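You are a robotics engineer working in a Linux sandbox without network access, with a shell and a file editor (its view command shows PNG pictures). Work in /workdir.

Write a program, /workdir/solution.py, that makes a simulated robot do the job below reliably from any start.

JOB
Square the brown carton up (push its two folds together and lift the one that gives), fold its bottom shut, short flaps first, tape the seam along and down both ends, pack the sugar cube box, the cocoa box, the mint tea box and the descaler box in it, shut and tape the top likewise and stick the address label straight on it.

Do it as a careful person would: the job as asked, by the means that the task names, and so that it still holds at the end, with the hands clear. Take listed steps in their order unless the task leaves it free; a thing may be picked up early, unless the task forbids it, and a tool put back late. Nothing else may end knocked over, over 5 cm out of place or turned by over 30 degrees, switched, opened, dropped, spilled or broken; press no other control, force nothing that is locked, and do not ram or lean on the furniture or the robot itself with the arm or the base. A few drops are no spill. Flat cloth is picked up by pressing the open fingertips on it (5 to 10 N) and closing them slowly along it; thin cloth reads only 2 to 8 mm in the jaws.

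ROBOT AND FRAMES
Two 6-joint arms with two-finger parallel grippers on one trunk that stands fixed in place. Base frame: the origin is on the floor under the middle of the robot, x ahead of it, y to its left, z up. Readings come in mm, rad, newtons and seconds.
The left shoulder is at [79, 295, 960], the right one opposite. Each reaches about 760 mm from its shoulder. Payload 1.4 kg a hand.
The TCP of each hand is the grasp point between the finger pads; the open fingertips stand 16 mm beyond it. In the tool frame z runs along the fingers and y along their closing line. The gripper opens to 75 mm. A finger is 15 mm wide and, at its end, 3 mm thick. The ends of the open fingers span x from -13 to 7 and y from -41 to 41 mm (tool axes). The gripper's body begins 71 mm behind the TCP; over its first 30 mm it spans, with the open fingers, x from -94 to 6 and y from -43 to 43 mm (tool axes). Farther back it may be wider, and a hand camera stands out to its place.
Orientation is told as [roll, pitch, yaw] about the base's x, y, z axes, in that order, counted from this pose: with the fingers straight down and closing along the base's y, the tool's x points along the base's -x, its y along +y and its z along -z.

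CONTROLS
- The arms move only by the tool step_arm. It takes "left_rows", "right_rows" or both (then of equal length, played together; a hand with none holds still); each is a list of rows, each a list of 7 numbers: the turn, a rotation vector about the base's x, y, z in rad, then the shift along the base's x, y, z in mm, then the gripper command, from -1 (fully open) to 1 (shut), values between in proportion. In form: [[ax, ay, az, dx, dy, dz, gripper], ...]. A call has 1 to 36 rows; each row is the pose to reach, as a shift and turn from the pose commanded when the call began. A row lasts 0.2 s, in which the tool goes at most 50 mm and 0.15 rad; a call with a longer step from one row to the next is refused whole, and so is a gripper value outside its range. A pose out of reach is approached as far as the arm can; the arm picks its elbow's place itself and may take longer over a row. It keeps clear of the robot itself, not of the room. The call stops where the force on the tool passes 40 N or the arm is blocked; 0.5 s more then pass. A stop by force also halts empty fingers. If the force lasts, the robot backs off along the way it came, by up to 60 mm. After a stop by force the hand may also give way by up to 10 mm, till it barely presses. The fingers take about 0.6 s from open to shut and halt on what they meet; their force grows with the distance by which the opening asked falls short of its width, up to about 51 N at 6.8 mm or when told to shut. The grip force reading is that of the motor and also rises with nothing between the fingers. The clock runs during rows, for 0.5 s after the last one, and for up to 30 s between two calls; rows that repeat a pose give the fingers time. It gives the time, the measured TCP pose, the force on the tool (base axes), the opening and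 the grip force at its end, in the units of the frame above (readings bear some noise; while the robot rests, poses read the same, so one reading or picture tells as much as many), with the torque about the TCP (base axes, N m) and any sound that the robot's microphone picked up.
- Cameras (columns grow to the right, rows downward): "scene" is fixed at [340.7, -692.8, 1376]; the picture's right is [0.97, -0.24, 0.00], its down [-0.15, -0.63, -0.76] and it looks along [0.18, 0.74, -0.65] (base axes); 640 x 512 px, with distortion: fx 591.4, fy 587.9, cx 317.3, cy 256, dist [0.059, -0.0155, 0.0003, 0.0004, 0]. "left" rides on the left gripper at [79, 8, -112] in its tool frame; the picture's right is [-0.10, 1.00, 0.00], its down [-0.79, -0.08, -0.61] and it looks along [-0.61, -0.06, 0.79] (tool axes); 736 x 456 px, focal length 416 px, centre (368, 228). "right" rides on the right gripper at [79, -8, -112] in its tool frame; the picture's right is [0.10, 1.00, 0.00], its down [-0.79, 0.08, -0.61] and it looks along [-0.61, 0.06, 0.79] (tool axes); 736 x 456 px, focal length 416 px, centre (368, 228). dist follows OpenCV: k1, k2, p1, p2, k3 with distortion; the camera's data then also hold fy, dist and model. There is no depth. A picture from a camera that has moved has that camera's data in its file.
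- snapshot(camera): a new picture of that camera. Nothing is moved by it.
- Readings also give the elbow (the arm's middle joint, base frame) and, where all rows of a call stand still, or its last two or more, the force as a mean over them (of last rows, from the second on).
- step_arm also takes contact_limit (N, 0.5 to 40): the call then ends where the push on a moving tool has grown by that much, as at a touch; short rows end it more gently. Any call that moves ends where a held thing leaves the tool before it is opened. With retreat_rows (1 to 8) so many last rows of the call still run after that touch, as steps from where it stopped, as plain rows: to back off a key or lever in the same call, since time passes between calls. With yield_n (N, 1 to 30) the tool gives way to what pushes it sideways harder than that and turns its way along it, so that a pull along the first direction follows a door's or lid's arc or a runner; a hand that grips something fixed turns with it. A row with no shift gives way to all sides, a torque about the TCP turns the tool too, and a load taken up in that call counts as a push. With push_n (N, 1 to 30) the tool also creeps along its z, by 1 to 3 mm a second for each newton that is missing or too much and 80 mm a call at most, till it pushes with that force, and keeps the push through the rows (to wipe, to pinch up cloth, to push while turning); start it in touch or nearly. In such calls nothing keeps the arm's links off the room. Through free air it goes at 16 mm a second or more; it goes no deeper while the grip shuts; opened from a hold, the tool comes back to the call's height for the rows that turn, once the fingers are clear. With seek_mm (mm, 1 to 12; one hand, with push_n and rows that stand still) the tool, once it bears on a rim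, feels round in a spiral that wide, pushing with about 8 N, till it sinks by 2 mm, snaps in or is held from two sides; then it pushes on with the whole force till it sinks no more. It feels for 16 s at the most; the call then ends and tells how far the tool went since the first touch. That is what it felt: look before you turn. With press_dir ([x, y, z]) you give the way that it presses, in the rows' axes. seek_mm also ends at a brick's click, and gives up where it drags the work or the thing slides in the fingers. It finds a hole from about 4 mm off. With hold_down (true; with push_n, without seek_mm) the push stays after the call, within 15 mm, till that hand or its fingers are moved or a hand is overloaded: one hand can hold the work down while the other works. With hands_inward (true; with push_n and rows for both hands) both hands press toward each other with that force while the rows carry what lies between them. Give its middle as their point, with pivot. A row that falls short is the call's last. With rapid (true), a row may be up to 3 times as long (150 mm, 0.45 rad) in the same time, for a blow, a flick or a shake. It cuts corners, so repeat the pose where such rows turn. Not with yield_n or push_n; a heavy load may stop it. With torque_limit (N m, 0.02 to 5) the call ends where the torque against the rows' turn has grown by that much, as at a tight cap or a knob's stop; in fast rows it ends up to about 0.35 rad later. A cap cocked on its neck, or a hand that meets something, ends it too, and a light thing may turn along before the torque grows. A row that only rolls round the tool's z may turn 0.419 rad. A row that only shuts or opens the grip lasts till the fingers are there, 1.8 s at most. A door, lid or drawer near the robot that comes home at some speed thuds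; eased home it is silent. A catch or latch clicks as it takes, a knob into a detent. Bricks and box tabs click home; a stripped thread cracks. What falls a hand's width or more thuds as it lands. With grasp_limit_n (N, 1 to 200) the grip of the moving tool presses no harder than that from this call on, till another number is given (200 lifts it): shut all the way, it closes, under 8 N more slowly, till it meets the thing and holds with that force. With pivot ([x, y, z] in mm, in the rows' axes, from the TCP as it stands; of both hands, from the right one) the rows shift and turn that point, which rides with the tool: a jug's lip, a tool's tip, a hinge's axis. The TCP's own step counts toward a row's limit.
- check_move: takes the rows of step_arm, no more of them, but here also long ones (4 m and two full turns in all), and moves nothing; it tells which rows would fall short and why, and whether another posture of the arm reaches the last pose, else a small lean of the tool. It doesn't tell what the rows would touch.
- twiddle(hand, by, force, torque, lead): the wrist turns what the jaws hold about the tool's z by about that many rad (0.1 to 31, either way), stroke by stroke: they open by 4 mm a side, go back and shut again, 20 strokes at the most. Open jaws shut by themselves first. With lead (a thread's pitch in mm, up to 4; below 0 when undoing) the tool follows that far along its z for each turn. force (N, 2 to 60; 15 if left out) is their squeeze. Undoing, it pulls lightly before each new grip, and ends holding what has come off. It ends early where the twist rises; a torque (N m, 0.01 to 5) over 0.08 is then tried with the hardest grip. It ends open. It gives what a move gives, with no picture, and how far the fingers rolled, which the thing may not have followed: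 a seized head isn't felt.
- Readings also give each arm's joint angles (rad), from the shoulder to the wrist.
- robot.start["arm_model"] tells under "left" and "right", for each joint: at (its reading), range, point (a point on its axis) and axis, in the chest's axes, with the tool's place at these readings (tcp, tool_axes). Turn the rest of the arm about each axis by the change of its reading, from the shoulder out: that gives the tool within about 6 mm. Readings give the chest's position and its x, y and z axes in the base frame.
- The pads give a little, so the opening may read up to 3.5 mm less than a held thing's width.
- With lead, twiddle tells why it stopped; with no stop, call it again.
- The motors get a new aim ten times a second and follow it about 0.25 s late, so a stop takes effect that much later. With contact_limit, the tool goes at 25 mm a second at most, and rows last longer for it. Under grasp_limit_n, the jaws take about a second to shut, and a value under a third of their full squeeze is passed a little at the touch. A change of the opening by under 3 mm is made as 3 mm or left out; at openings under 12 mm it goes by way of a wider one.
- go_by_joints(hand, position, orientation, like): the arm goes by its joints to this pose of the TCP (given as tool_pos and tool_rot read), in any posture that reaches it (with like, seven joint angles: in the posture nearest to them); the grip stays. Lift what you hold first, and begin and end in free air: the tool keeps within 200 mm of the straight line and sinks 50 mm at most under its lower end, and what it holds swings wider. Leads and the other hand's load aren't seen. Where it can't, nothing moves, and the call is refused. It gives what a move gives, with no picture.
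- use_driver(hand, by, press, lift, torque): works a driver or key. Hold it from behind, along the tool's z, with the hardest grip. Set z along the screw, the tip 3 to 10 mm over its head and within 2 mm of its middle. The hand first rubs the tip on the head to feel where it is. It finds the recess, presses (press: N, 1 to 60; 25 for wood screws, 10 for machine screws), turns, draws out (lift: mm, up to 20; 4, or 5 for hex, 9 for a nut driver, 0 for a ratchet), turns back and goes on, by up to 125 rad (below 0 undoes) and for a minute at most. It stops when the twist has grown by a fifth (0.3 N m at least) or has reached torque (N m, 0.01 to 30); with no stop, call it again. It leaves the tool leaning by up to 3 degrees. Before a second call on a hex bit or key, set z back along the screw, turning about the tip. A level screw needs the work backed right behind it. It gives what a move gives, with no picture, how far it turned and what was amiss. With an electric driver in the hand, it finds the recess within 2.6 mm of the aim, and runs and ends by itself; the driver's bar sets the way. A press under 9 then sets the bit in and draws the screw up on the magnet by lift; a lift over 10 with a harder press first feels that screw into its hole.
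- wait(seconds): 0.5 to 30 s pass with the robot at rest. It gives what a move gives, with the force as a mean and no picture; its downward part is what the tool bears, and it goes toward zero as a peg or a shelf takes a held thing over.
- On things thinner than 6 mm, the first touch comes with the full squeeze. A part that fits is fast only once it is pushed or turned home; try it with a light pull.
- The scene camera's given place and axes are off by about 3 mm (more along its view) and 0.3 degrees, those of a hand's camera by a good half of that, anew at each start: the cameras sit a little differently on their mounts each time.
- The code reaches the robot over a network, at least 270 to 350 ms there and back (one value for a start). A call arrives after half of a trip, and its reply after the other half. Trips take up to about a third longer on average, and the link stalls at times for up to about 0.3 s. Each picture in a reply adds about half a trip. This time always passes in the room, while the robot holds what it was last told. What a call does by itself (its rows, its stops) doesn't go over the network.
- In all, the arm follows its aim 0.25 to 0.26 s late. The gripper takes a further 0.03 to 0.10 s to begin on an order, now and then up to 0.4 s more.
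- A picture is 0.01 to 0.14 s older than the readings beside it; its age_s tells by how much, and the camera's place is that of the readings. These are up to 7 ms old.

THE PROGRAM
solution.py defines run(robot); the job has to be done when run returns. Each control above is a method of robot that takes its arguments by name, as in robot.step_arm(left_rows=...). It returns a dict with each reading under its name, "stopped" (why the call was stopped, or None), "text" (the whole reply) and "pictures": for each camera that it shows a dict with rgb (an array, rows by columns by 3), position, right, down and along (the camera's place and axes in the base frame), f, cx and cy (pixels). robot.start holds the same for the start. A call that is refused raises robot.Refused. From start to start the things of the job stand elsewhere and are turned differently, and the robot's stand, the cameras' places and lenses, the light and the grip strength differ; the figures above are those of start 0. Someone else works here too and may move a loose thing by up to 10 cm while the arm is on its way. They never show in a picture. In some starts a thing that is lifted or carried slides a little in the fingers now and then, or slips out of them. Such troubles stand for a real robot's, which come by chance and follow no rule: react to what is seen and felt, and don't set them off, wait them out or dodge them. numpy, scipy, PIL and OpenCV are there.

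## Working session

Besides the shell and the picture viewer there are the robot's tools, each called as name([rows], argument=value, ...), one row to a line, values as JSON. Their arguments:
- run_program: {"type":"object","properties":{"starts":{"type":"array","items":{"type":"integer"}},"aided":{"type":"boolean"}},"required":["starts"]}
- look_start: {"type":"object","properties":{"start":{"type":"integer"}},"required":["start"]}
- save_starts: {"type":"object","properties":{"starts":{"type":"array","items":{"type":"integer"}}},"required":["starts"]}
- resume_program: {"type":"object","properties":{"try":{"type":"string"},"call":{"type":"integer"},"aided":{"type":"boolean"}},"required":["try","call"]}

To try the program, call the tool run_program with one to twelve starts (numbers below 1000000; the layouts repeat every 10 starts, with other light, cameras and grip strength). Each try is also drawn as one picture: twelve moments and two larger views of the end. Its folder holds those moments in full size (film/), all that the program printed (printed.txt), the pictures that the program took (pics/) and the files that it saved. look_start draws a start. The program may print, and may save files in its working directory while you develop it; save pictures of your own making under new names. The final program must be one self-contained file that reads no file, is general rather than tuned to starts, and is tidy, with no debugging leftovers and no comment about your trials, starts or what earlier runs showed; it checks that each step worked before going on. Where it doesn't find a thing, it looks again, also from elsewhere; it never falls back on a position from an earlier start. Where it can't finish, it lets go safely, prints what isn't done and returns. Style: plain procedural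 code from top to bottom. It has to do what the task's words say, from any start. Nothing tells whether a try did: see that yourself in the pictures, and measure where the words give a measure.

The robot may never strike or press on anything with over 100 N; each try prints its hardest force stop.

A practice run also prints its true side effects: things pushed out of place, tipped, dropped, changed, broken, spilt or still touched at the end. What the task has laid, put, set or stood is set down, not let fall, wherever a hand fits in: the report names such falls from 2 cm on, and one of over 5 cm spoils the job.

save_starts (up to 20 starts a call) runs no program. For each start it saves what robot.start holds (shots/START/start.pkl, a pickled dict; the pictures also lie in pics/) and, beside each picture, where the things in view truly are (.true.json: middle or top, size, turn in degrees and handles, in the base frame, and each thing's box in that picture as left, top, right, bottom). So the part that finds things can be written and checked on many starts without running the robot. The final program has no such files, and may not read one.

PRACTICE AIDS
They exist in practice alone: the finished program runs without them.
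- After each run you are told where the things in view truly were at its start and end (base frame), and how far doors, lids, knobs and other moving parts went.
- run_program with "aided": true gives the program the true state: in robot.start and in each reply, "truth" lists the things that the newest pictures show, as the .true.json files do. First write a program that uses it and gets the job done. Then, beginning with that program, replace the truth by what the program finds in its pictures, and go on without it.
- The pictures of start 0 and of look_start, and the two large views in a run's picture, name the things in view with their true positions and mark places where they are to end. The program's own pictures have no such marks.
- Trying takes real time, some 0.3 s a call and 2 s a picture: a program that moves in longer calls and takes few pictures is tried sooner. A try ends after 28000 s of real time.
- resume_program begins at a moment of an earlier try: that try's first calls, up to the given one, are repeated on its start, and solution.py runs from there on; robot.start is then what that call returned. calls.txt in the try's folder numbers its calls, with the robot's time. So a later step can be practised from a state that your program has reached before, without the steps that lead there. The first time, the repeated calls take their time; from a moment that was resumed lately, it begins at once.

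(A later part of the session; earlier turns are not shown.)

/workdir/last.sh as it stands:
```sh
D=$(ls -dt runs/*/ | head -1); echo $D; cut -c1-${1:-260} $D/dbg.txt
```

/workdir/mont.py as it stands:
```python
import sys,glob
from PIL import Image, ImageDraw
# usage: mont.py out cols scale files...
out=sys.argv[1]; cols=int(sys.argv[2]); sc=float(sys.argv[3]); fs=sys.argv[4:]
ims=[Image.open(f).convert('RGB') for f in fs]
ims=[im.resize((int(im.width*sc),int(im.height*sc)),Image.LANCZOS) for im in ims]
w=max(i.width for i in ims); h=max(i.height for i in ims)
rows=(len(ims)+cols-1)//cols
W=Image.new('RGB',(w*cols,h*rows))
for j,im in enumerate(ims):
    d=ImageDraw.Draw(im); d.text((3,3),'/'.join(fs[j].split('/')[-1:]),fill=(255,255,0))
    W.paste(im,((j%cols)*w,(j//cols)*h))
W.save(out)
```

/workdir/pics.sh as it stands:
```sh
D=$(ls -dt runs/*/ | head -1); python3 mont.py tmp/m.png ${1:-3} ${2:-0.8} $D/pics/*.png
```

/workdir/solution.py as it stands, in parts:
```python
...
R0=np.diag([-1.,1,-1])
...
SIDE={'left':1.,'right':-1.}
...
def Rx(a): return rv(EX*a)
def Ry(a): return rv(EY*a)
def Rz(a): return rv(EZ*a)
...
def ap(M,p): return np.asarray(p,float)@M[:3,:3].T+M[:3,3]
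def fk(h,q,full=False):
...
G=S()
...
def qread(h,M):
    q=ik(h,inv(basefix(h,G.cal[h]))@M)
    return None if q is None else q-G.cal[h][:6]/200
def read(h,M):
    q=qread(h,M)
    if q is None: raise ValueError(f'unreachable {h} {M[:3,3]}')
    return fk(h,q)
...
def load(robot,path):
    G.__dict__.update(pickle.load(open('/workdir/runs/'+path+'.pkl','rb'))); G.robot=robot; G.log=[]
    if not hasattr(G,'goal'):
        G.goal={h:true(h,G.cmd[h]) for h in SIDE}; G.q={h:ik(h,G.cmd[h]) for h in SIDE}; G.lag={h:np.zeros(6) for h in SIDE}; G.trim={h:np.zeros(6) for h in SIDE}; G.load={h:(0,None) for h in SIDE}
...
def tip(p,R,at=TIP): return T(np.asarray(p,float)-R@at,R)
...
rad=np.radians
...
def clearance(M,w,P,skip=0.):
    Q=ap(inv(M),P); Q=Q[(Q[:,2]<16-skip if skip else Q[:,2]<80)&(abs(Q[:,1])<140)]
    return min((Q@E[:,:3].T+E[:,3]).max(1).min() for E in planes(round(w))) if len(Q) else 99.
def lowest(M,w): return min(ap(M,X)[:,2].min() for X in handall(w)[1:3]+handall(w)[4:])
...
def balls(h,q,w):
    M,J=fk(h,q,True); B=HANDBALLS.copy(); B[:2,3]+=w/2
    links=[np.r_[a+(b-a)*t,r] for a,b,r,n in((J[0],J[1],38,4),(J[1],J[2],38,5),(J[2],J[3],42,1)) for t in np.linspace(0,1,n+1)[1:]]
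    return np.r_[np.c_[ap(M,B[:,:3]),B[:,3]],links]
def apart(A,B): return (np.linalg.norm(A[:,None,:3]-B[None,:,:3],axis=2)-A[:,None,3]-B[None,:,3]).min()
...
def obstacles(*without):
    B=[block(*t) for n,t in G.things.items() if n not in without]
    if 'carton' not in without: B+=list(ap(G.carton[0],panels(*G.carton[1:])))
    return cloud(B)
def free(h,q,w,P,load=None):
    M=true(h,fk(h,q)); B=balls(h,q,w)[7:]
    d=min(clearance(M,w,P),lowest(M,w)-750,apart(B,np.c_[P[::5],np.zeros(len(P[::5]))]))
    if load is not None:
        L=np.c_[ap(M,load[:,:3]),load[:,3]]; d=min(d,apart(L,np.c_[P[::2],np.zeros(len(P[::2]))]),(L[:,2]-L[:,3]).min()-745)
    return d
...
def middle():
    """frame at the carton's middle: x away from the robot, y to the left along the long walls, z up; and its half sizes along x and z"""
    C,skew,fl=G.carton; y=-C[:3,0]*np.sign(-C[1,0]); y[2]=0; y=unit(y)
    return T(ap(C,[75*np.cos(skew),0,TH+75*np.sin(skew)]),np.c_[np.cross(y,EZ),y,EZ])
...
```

resume_program(try="032_start2", call=91, aided=true)

```text
start 2: the program ran to its end; ended at 228 s after 17 calls; force stops 0; side effects: none; picture: runs/033_start2/film.png
truly, at the start (base frame, mm): brown carton middle [455.0, 44.0, 752.0], turned -90.0 degrees; sugar cube box middle [360.0, 244.0, 768.0], turned 0.0 degrees; brown carton inside top [410.0, 44.0, 828.0], turned -90.0 degrees; cocoa box middle [360.0, 344.0, 770.0], turned 0.0 degrees; mint tea box middle [485.0, 244.0, 770.0], turned 0.0 degrees; descaler box middle [485.0, 344.0, 765.0], turned 0.0 degrees; address label middle [614.0, 269.0, 825.0], turned -90.0 degrees; brown carton front bottom flap middle [366.0, 44.0, 752.0], turned to 0.0 degrees (shut 90.0, open 0.0); brown carton left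 bottom flap middle [370.0, 74.0, 758.0], turned to 0.0 degrees (shut 90.0, open 0.0); brown carton back bottom flap middle [366.0, -106.0, 761.0], turned to 0.0 degrees (shut 90.0, open 0.0); brown carton right bottom flap middle [370.0, -136.0, 754.0], turned to -0.0 degrees (shut 90.0, open 0.0); brown carton left wall middle [455.0, 74.0, 758.0], turned to 2.0 degrees (shut 90.0, open 0.0); brown carton back wall middle [455.0, -106.0, 761.0], turned to 178.0 degrees (shut 90.0, open 0.0); brown carton right wall middle [455.0, -136.0, 754.0], turned to 2.0 degrees (shut 90.0, open 0.0); brown carton left top flap middle [540.0, 74.0, 758.0], turned to 0.0 degrees (shut 90.0, open 0.0); brown carton front top flap middle [544.0, 44.0, 752.0], turned to 0.0 degrees (shut 90.0, open 0.0)
truly, at the end (base frame, mm): brown carton middle [491.0, 40.0, 752.0], turned -90.0 degrees; sugar cube box middle [360.0, 244.0, 768.0], turned 0.0 degrees; brown carton inside top [447.0, 40.0, 828.0], turned -90.0 degrees; cocoa box middle [360.0, 344.0, 770.0], turned 0.0 degrees; mint tea box middle [485.0, 244.0, 770.0], turned 0.0 degrees; descaler box middle [485.0, 344.0, 765.0], turned 0.0 degrees; address label middle [614.0, 269.0, 825.0], turned -90.0 degrees; brown carton left wall middle [492.0, 111.0, 821.0], turned to 61.6 degrees (shut 90.0, open 0.0); brown carton left bottom flap middle [407.0, 111.0, 821.0], turned to -0.0 degrees (shut 90.0, open 0.0); brown carton right wall middle [490.0, -103.0, 819.0], turned to 61.6 degrees (shut 90.0, open 0.0); brown carton left top flap middle [577.0, 110.0, 821.0], turned to -0.0 degrees (shut 90.0, open 0.0); brown carton right bottom flap middle [405.0, -102.0, 819.0], turned to 0.1 degrees (shut 90.0, open 0.0);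 brown carton right top flap middle [575.0, -103.0, 819.0], turned to -0.0 degrees (shut 90.0, open 0.0); red tape gun middle [479.0, -331.0, 779.0], turned 0.0 degrees; brown carton back wall middle [491.0, -32.0, 888.0], turned to 118.4 degrees (shut 90.0, open 0.0); brown carton front bottom flap middle [403.0, 40.0, 752.0], turned to 0.8 degrees (shut 90.0, open 0.0)
truly, parts that move: brown carton front bottom flap turns from 90 (shut) to 0 (open) degrees: 0 at the start, 0 to 0.8 on the way, 0.8 at the end; brown carton left bottom flap turns from 90 (shut) to 0 (open) degrees: 0 at the start, 0 to 0 on the way, -0 at the end; brown carton back bottom flap turns from 90 (shut) to 0 (open) degrees: 0 at the start, 0 to 1.6 on the way, 1.3 at the end; brown carton right bottom flap turns from 90 (shut) to 0 (open) degrees: -0 at the start, -0 to 0.1 on the way, 0.1 at the end; brown carton left wall turns from 90 (shut) to 0 (open) degrees: 2 at the start, 2 to 135 on the way, 61.6 at the end; brown carton back wall turns from 90 (shut) to 0 (open) degrees: 178 at the start, 45 to 178 on the way, 118.4 at the end; brown carton right wall turns from 90 (shut) to 0 (open) degrees: 2 at the start, 2 to 135 on the way, 61.6 at the end; brown carton left top flap turns from 90 (shut) to 0 (open) degrees: 0 at the start, 0 to 0 on the way, -0 at the end
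SAVED stand call 108
```

```bash
cd /workdir && sh last.sh 200 | grep -v "settled" | tail -22; sh pics.sh 3 0.6
```

```text
runs/033_start2/
   TRUE  mid [492.  -32.1 828.7] u [  -2.7 -100.    -0.2] w [100.   -2.7  -0.1] skew 92 flaps [-0. -0.  0. -0.  0. -0.  0. -0.] 11 0.6
tumble [105.  30.] 0.21708904203611223
travel ['left', 'right'] via 7 clear -5 need -5
#95 t=204.9 L [495.6 105.4 859. ] e=[ 1.9  2.2 -0.2] r=[-0.2  0.3  0.8] F=[-1.8  1.1  4.5] w=45.3/0.1; R [ 485.2 -166.9  860. ] e=[-1.3  0.4  0.9] r=[-0.   0.  -0.2] F=[ 2.  -2.1 -1. ] w=45.0/0.1; 
#98 t=208.7 L [494.4  94.3 859.1] e=[ 1.   1.1 -0.1] r=[ 0.1  0.1 -0. ] F=[-0.7  2.   2.8] w=45.3/0.1; R [ 488.3 -159.4  857.3] e=[ 1.6 -2.  -1.9] r=[-0.2 -0.3 -0.6] F=[ 1.  -0.2  0.4] w=45.0/0.6; 
#99 t=210.9 L [492.1  91.3 860. ] e=[19.2 23.  -1.9] r=[0.5 0.  5.5] F=[ 0.1 10.4 -0.5] w=45.6/0.1; R [ 485.5 -156.6  857.6] e=[ 16.6 -25.3  -3.2] r=[-0.6 -0.6 -5.8] F=[  0.2 -11.    1.1] w=45.0/0.0; 
   TRUE clamped mid [522.  -33.  828.7] u [  5.5 -99.8  -0.2] w [99.8  5.5 -0.2] skew 89 flaps [-0. -0.  2. -0.  0. -0.  0. -0.] 8 0.6
#101 t=215.7 L [470.9  70.7 942.1] e=[ 1.4  3.3 -1.6] r=[-0.1  0.5  0.5] F=[-2.7 -0.8 -2.4] w=45.3/0.0; R [ 471.6 -137.7  942.1] e=[ 2.7 -4.3 -1.6] r=[-1.2 -0.9 -1. ] F=[-6.7  1.6  1. ] w=45.0/0.0; 
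   TRUE half mid [487.5 -13.6 827.5] u [  -0.6 -100.    -0.1] w [100.   -0.6   0.2] skew 79 flaps [ 1.  0.  1. -0.  0. -0.  0. -0.] 10 0.7
#103 t=220.0 L [462.7  67.9 925.1] e=[ 5.5 -0.3 18.6] r=[-2.5 -2.   0.4] F=[-4.7 -1.   3.5] w=45.6/0.2; R [ 465.1 -138.8  918.7] e=[ 5.2 -2.2 13.9] r=[ 1.2 -3.2 -0.3] F=[-2.6  0.6  3.9] w=45.0/0.0; 
   TRUE turned mid [487.3 -15.2 826.9] u [  -0.6 -100.     0.2] w [100.   -0.6  -0. ] skew 77 flaps [ 1.  0.  1. -0.  0. -0.  0. -0.] 8 0.7
#105 t=223.0 L [463.4  66.9 922.5] e=[ 6.  -1.4 37.9] r=[-6.3 -2.5  0.4] F=[-1.4  1.7  9.2] w=45.3/0.0; R [ 466.8 -141.5  915.9] e=[ 7.  -4.9 33.1] r=[ 4.3 -2.8 -1.7] F=[-5.  -4.  10.1] w=44.7/0.0; 
   TRUE down mid [488.  -16.2 826.5] u [  -0.1 -100.    -0.1] w [100.   -0.1  -0. ] skew 76 flaps [ 1.  0.  1. -0.  0. -0.  0. -0.] 8 0.6
#107 t=227.1 L [462.9 134.8 875.7] e=[-1.6 -0.6 -3.2] r=[ 0.3  0.9 -0. ] F=[ 4.9  0.5 -2.4] w=45.3/0.1; R [ 464.8 -205.3  875.2] e=[ 0.3  0.1 -3.7] r=[-0.4 -0.3  0.2] F=[ 4.3 -1.7 -1.9] w=45.0/0.1; 
   TRUE rest mid [491.1   3.9 820. ] u [  -0.8 -100.    -0.1] w [100.   -0.8   0.1] skew 62 flaps [ 1.  0.  1. -0.  0. -0.  0. -0.] 9 0.9
```

View /workdir/tmp/m.png

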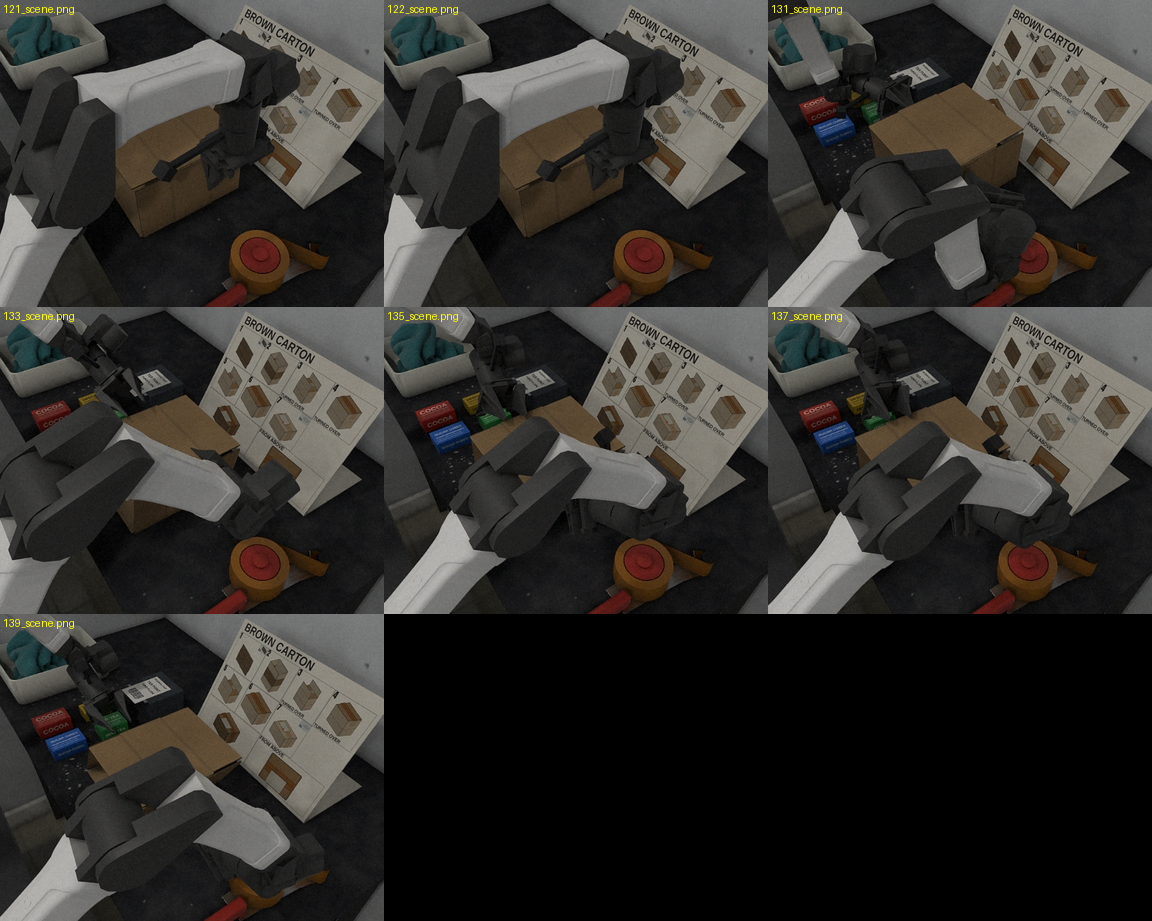

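```bash
cd /workdir && cat > t.py <<'E'
exec(open('/workdir/solution.py').read())
import os; os.chdir('tmp/dry')
load(None,'032_start2/st_bent'); P=obstacles()
for h in SIDE: print(h,[round(free(h,G.q[h],w,P)) for w in(0,45)])
M=middle()
for h in SIDE:
  s=SIDE[h]
  for psi,beta in((105,30),(105,40),(120,30)):
    R=M[:3,:3]@Ry(rad(psi)-np.pi)@Rx(-s*(np.pi/2-rad(beta)))@Rz(s*np.pi/2)@R0
    A=tip(ap(M,[0,s*143,30]),R,np.array([7,0,16.])); q=qread(h,A)
    print(h,psi,beta,R[:,0]*100,R[:,2]*100,clearance(A,45,P),lowest(A,45)-750,apart(balls(h,q,45)[7:],np.c_[P,np.zeros(len(P))]),q,fk(h,q,True)[1][1:3])
E
python3 t.py;  python3 mont.py tmp/m.png 3 0.6 $(ls runs/033_start2/film/*.png | sed -n 2,7p)
```

```text
left [48, 46]
right [82, 65]
left 105 30 [-85.  -47.7  22.4] [ 45.9 -87.9 -12.9] 13.6382766648494 49.17116846325143 45.45827385979783 [ 0.   0.9  2.1 -1.2  0.5  1.6] [array([ 285.7,  295.2, 1125.4]), array([378.6, 293.2, 890.9])]
left 105 40 [-75.7 -62.3  19.8] [ 60.  -78.2 -16.6] 13.6382766648494 54.27560315458345 55.41129734373911 [ 0.1  0.8  2.3 -1.3  0.7  1.6] [array([ 273.4,  289.2, 1139.4]), array([348.1, 285.4, 898.5])]
left 120 30 [-76.3 -48.   43.3] [ 41.  -87.7 -25. ] 1.0457198525532476 40.26201973476236 56.18604164945434 [ 0.   0.8  2.1 -0.8  0.5  1.6] [array([ 270.7,  295.5, 1142.5]), array([390.5, 293. , 920.5])]
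right 105 30 [-82.3  52.2  22.4] [ 50.6  85.3 -12.9] -5.199256186494722 49.17116846325143 20.391163085613044 [-0.1  0.9  2.1 -1.   0.4  1.4] [array([ 280.8, -331.7, 1128.7]), array([ 379.8, -345.9,  897.1])]
right 105 40 [-72.2  66.2  19.8] [ 64.1  74.9 -16.6] -2.1443077955517538 54.27560315458345 28.530985348040915 [-0.1  0.8  2.2 -1.1  0.6  1.5] [array([ 269.3, -325.9, 1142.3]), array([ 349.1, -335.7,  903.2])]
right 120 30 [-73.6  52.   43.3] [ 45.6  85.4 -25. ] -8.082372215329116 40.26201973476236 31.929123208780283 [-0.1  0.8  2.  -0.6  0.4  1.4] [array([ 266.3, -329.4, 1145. ]), array([ 395.7, -347.8,  929.2])]
```

View /workdir/tmp/m.png

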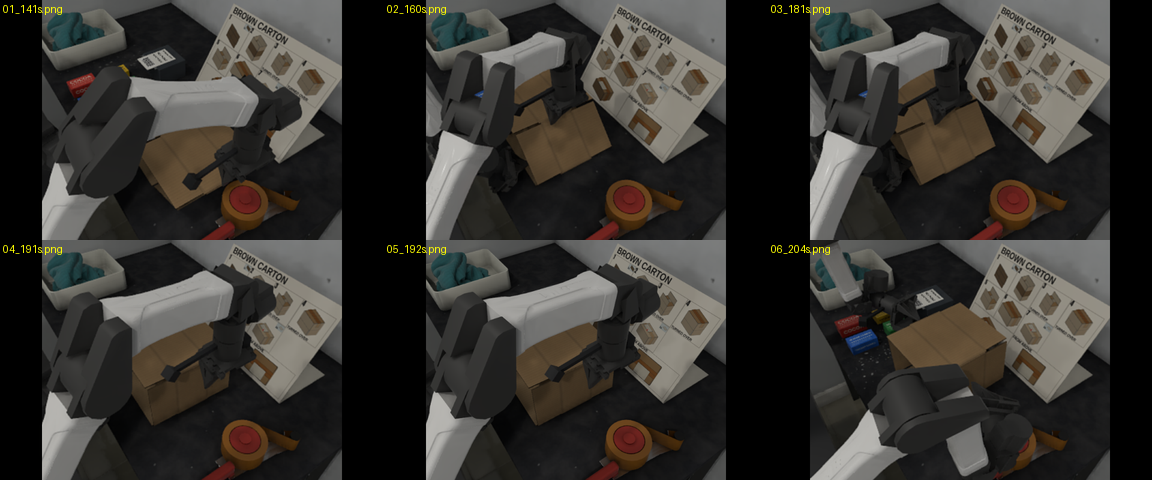

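```bash
cd /workdir; cat base.py
```

```text
import numpy as np, cv2, pickle, time
from scipy.spatial.transform import Rotation as Rot
from scipy.optimize import least_squares
np.set_printoptions(precision=1,suppress=True,linewidth=200)
R0=np.diag([-1.,1,-1])
EX,EY,EZ=np.eye(3)
SIDE={'left':1.,'right':-1.}
LIM=np.array([[-2.583,3.019],[-1.536,2.059],[0.035,3.054],[-1.536,1.536],[0.035,3.107],[-2.059,2.059]])
def rv(v): return Rot.from_rotvec(v).as_matrix()
def lg(R): return Rot.from_matrix(R).as_rotvec()
def Rx(a): return rv(EX*a)
def Ry(a): return rv(EY*a)
def Rz(a): return rv(EZ*a)
def Rof(rpy): return Rot.from_euler('xyz',rpy).as_matrix()@R0
def rpy(R): return Rot.from_matrix(R@R0).as_euler('xyz')
def unit(v): v=np.asarray(v,float); return v/np.linalg.norm(v)
def T(p,R=np.eye(3)):
    M=np.eye(4); M[:3,:3]=R; M[:3,3]=p; return M
def inv(M): return T(-M[:3,:3].T@M[:3,3],M[:3,:3].T)
def ap(M,p): return np.asarray(p,float)@M[:3,:3].T+M[:3,3]
def fk(h,q,full=False):
    s=-SIDE[h]
    R=Rz(s*q[0]); p=np.array([60,300*SIDE[h],960.])+R@[20,0,0]; pts=[p]
    R=R@Ry(q[1]); p=p+R@[0,0,264]; pts.append(p)
    R=R@Ry(q[2]); p=p+R@[-60,0,245]; pts.append(p)
    R=R@Ry(q[3]); p=p+R@[0,0,74]; pts.append(p)
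    R=R@Rx(s*(q[4]-np.pi/2))@Rz(s*q[5])
    M=T(p+R@[44,0,166.3],R)
    return (M,pts) if full else M
def ik(h,M):
    s=-SIDE[h]; R=M[:3,:3]; W=M[:3,3]-R@[44,0,166.3]-[60,300*SIDE[h],960.]
    az=np.arctan2(W[1],W[0]); Rl=Rz(-az)@R; z=Rl[:,2]
    th=np.arctan2(z[0],z[2]); 
    if th<-0.5: th+=2*np.pi
    b=-np.arcsin(np.clip(z[1],-1,1))
    R6=(Ry(th)@Rx(b)).T@Rl; q6=np.arctan2(R6[1,0],R6[0,0])
    r=np.hypot(W[0],W[1])-20-74*np.sin(th); zz=W[2]-74*np.cos(th)
    L2=np.hypot(245,60); d=np.hypot(r,zz); c=(d*d-264**2-L2**2)/(2*264*L2)
    if abs(c)>1: return None
    e=np.arccos(c); q2=np.arctan2(r,zz)-np.arctan2(L2*np.sin(e),264+L2*np.cos(e)); q3=e+np.arctan2(60,245)
    return np.array([s*az,q2,q3,th-q2-q3,np.pi/2+s*b,s*q6])
def margin(h,M):
    q=ik(h,M)
    if q is None: return -1.
    return float(min((q-LIM[:,0]).min(),(LIM[:,1]-q).min(),q[2]-0.45))
CAM={}
for h_,s_ in SIDE.items():
    a_=unit([-0.61,-0.06*s_,0.79]); r_=np.array([-0.1*s_,1,0]); r_=unit(r_-a_*(a_@r_))
    CAM[h_]=T([79,8*s_,-112],np.c_[r_,np.cross(a_,r_),a_])
class S: pass
G=S()
G.cal={h:np.zeros(18) for h in SIDE}; G.scene=np.zeros(6)
def dT(x): return T(x[:3],rv(np.asarray(x[3:6])/200))
def basefix(h,c): 
    o=T([60,300*SIDE[h],960.]); return o@dT(c[6:12])@inv(o)
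def ikq(h,M):
    q=ik(h,M)
    if q is None: raise ValueError(f'unreachable {h} {M[:3,3]}')
    return q
def true(h,M,c=None):
    c=G.cal[h] if c is None else c
    return basefix(h,c)@fk(h,ikq(h,M)+c[:6]/200)
def qread(h,M):
    q=ik(h,inv(basefix(h,G.cal[h]))@M)
    return None if q is None else q-G.cal[h][:6]/200
def read(h,M):
    q=qread(h,M)
    if q is None: raise ValueError(f'unreachable {h} {M[:3,3]}')
    return fk(h,q)
def room(h,M):
    q=qread(h,M)
    if q is None: return -1.
    return float(min((q-LIM[:,0]).min(),(LIM[:,1]-q).min(),q[2]-0.45))
def joints(r,h): return np.delete(np.array(r[h+'_joint angles']),2)
def meas(h,r=None):
    r=r or G.last
    return T(r[h+'_tool_pos'],Rof(r[h+'_tool_rot']))
def here(h): return true(h,meas(h))
def aim(h): return G.goal[h]
TIP0=np.array([-3,0,16.])
def force(h): return np.array(G.last.get(h+'_mean force',G.last[h+'_wrist_force']))
def width(h): return G.last[h+'_gripper_width']
LOGF=None
def log(*a):
    global LOGF
    LOGF=LOGF or open('dbg.txt','w'); print(*a,file=LOGF,flush=True)
def init(robot):
    G.robot=robot; G.last=robot.start; G.n=0; G.log=[]; G.truth={}
    if 'left_tool_pos' in G.last:
        G.cmd={}; G.goal={}; G.q={}; G.lag={}; G.trim={}; G.grip={h:-1. for h in SIDE}; G.load={h:(0,None) for h in SIDE}
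        for h in SIDE: resync(h)
def save(name):
    pickle.dump({k:v for k,v in G.__dict__.items() if k not in('robot','log')},open(f'st_{name}.pkl','wb')); print('SAVED',name,'call',G.n)
def load(robot,path):
    G.__dict__.update(pickle.load(open('/workdir/runs/'+path+'.pkl','rb'))); G.robot=robot; G.log=[]
    if not hasattr(G,'goal'):
        G.goal={h:true(h,G.cmd[h]) for h in SIDE}; G.q={h:ik(h,G.cmd[h]) for h in SIDE}; G.lag={h:np.zeros(6) for h in SIDE}; G.trim={h:np.zeros(6) for h in SIDE}; G.load={h:(0,None) for h in SIDE}
def interp(A,B,t):
    return T(A[:3,3]+(B[:3,3]-A[:3,3])*t,rv(lg(B[:3,:3]@A[:3,:3].T)*t)@A[:3,:3])
def nsteps(A,B,v,w=None):
    w=w or min(0.13,v*0.005)
    return max(1,int(np.ceil(max(np.linalg.norm(B[:3,3]-A[:3,3])/v,np.linalg.norm(lg(B[:3,:3]@A[:3,:3].T))/w))))
FRIC=np.array([4,11,9,10,9,7])/1000
def command(h,M):
    q=qread(h,M)
    if q is None: raise ValueError(f'unreachable {h} {M[:3,3]}')
    G.lag[h]=np.clip(G.lag[h]+4*(q-G.q[h]),-FRIC,FRIC); G.q[h]=q
    w,at=G.load[h]
    return fk(h,q+G.lag[h]+G.trim[h]+(jac(h,q,at)[2]*w/KJ if w else 0))
def resync(h):
    G.cmd[h]=meas(h); G.goal[h]=here(h); G.q[h]=qread(h,here(h)); G.lag[h]=np.zeros(6); G.trim[h]=np.zeros(6)
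def play(paths,grips={},quiet=False,**kw):
    rows={h:[] for h in paths}; cur=dict(G.cmd); n=len(next(iter(paths.values())))
    gs={h:np.broadcast_to(grips.get(h,G.grip[h]),n) for h in paths}
    for i in range(n):
        new={h:command(h,P[i]) for h,P in paths.items()}; k=max(nsteps(cur[h],new[h],48,0.145) for h in paths)
        for h in paths: rows[h]+=[(interp(cur[h],new[h],(j+1)/k),gs[h][i]) for j in range(k)]
        cur.update(new)
    for h,P in paths.items(): G.goal[h]=P[-1]
    for i in range(0,len(next(iter(rows.values()))),36):
        args={}
        for h,P in rows.items():
            C=G.cmd[h]
            args[h+'_rows']=[[round(float(x),5) for x in list(lg(M[:3,:3]@C[:3,:3].T))+list(M[:3,3]-C[:3,3])+[g]] for M,g in P[i:i+36]]
        r=G.robot.step_arm(**args,**kw); G.n+=1; G.last=r
        extra=[l for l in r['text'].split('\n') if not l.startswith(('left_','right_','chest','clock','left joints','right joints'))]
        short=any('short' in l or 'reach' in l for l in extra)
        if not quiet or extra:
            log(f'#{G.n} t={r["clock"]}',*[f'{h[0].upper()} {here(h)[:3,3]} e={here(h)[:3,3]-G.goal[h][:3,3]} r={np.degrees(lg(here(h)[:3,:3]@G.goal[h][:3,:3].T))} F={force(h)} w={width(h)}/{r[h+"_grasp_force"]};' for h in paths],extra or '')
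        for h,P in rows.items():
            G.cmd[h],G.grip[h]=P[i:i+36][-1]
            if r['stopped'] or 'push_n' in kw or 'yield_n' in kw: resync(h)
        if r['stopped']: break
    return r
def move(v=35,w=None,hold=0,grips={},**kw):
    goals={h:kw.pop(h) for h in SIDE if h in kw}
    goals={h:(g if isinstance(g,list) else [g]) for h,g in goals.items()}
    paths={h:[] for h in goals}; cur={h:aim(h) for h in goals}
    for k in range(len(next(iter(goals.values())))):
        n=max(nsteps(cur[h],goals[h][k],v,w) for h in goals)
        for h in goals:
            paths[h]+=[interp(cur[h],goals[h][k],(i+1)/n) for i in range(n)]; cur[h]=goals[h][k]
    for h in goals:
        paths[h]+=[cur[h]]*hold
        m=min(room(h,M) for M in paths[h])
        if m<0.01: log('MARGIN',h,m,qread(h,min(paths[h],key=lambda M:room(h,M))))
    return play(paths,grips,**kw)
def settle(*hs,tol=1.5,n=3,at=TIP0):
    for k in range(n):
        off=[h for h in hs if np.linalg.norm(ap(here(h),at)-ap(aim(h),at))>tol or np.linalg.norm(lg(here(h)[:3,:3]@aim(h)[:3,:3].T))>tol*0.012]
        if not off: break
        for h in off:
            e=G.q[h]-qread(h,here(h)); lag=np.where(abs(e)>0.003,np.sign(e)*FRIC,G.lag[h])
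            G.trim[h]=np.clip(G.trim[h]+np.where(lag*G.lag[h]>0,e,e*0.5),-0.06,0.06); G.lag[h]=np.where(lag*G.lag[h]>0,G.lag[h],(lag+G.lag[h]*0)*0.6)
        play({h:[aim(h)]*2 for h in off},quiet=True)
    log('   settled',k,*[(h,ap(here(h),at)-ap(aim(h),at)) for h in hs])
def jmove(v=42,grips={},quiet=False,**goals):
    qs={h:(G.q[h],qread(h,M)) for h,M in goals.items()}
    for h,M in goals.items(): assert room(h,M)>0,(h,qs[h][1])
    n=2
    while True:
        P={h:[true(h,fk(h,a+(b-a)*i/n)) for i in range(n+1)] for h,(a,b) in qs.items()}
        if max(nsteps(a,b,v,0.13) for p in P.values() for a,b in zip(p,p[1:]))==1: break
        n+=1+n//6
    return play({h:p[1:] for h,p in P.items()},grips,quiet)
def grip(h,g,n=3,**kw): return play({h:[aim(h)]*n},{h:g},**kw)
def gap(w): return 1-2*w/75
def wait(s): G.last=G.robot.wait(seconds=s); G.n+=1
def shift(M,d): return T(M[:3,3]+np.asarray(d,float),M[:3,:3])
def snap(c):
    r=G.robot.snapshot(camera=c); G.n+=1
    p=r['pictures'][c]; G.truth={t['name']:t for t in r.get('truth',[])}
    p['raw']=T(p['position'],np.c_[p['right'],p['down'],p['along']]); p['name']=c
    if c!='scene': p['hand']=meas(c); p['mount']=inv(meas(c))@p['raw']; p['width']=width(c)
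    p['pose']=campose(p)
    G.log.append(dict(n=G.n,cam=c,pic=p,truth=G.truth,hands={h:here(h) for h in SIDE},read={k:v for k,v in G.last.items() if k not in('pictures','truth')}))
    return p
def campose(p,c=None):
    h=p['name']
    if h=='scene': return p['raw']@dT(G.scene if c is None else c)
    c=G.cal[h] if c is None else c
    return true(h,p['hand'],c)@p['mount']@dT(c[12:])
def dump(): pickle.dump(G.log,open('log.pkl','wb'))
def view(h,target,az,el,dist,row=110,col=368,roll=0.):
    d=np.array([np.cos(az)*np.cos(el),np.sin(az)*np.cos(el),-np.sin(el)])
    r=np.array([-np.sin(az),np.cos(az),0]); Rc=np.c_[r,np.cross(d,r),d]@Rz(roll)
    ray=unit([(col-368)/416,(row-228)/416,1]); ax=np.cross(ray,EZ); 
    Rc=Rc@rv(unit(ax)*np.arccos(ray[2])) if np.linalg.norm(ax)>1e-6 else Rc
    return T(np.asarray(target,float)-d*dist,Rc)@inv(CAM[h])
def say(*names):
    o=[]
    for n,t in G.truth.items():
        if any(k in n for k in names):
            n=n.replace('brown carton ','').replace(' flap','').replace('bottom','b').replace('top','t')
            o.append(f"{n}={t['now']:.0f}" if 'now' in t else f"{n}={t.get('centre',t.get('top'))},y{t.get('yaw')},t{t.get('tilt')}")
    log('   TRUE',' | '.join(sorted(o)))
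KJ=np.array([80,80,80,10,10,10.])
TIP=np.array([-3,0,16.])
def tip(p,R,at=TIP): return T(np.asarray(p,float)-R@at,R)
def jac(h,q,at):
    M=fk(h,q); J=[]
    for d in np.eye(6)*1e-5:
        N=fk(h,q+d); J.append(np.r_[(ap(N,at)-ap(M,at))/1000,lg(N[:3,:3]@M[:3,:3].T)]/1e-5)
    return np.array(J).T
def press(h,M,F,at=TIP):
    q=qread(h,M)
    return M if q is None else true(h,fk(h,q+jac(h,q+G.cal[h][:6]/200,at)[:3].T@F/KJ))
def tipof(h,at=TIP): return ap(here(h),at)
def gunR(phi,lam):
    d=np.array([np.cos(phi),np.sin(phi),0]); x=-EZ*np.cos(lam)-d*np.sin(lam); y=-d*np.cos(lam)+EZ*np.sin(lam)
    return np.c_[x,y,np.cross(x,y)]
rad=np.radians
def tell(*skip):
    for n,t in G.truth.items():
        if not any(k in n for k in ('box','shirt','crate','carton','label')+skip): log('   T',{k:v for k,v in t.items() if k not in('box',)})
def anchor(h):
    M=read(h,aim(h)); G.last=G.robot.go_by_joints(hand=h,position=[float(x) for x in M[:3,3]],orientation=[float(x) for x in rpy(M[:3,:3])]); G.n+=1
    G.cmd[h]=M; G.q[h]=qread(h,aim(h)); G.lag[h]=np.zeros(6); G.trim[h]=np.zeros(6)
    log('anchor',h,here(h)[:3,3]-aim(h)[:3,3],np.degrees(lg(here(h)[:3,:3]@aim(h)[:3,:3].T)))
```

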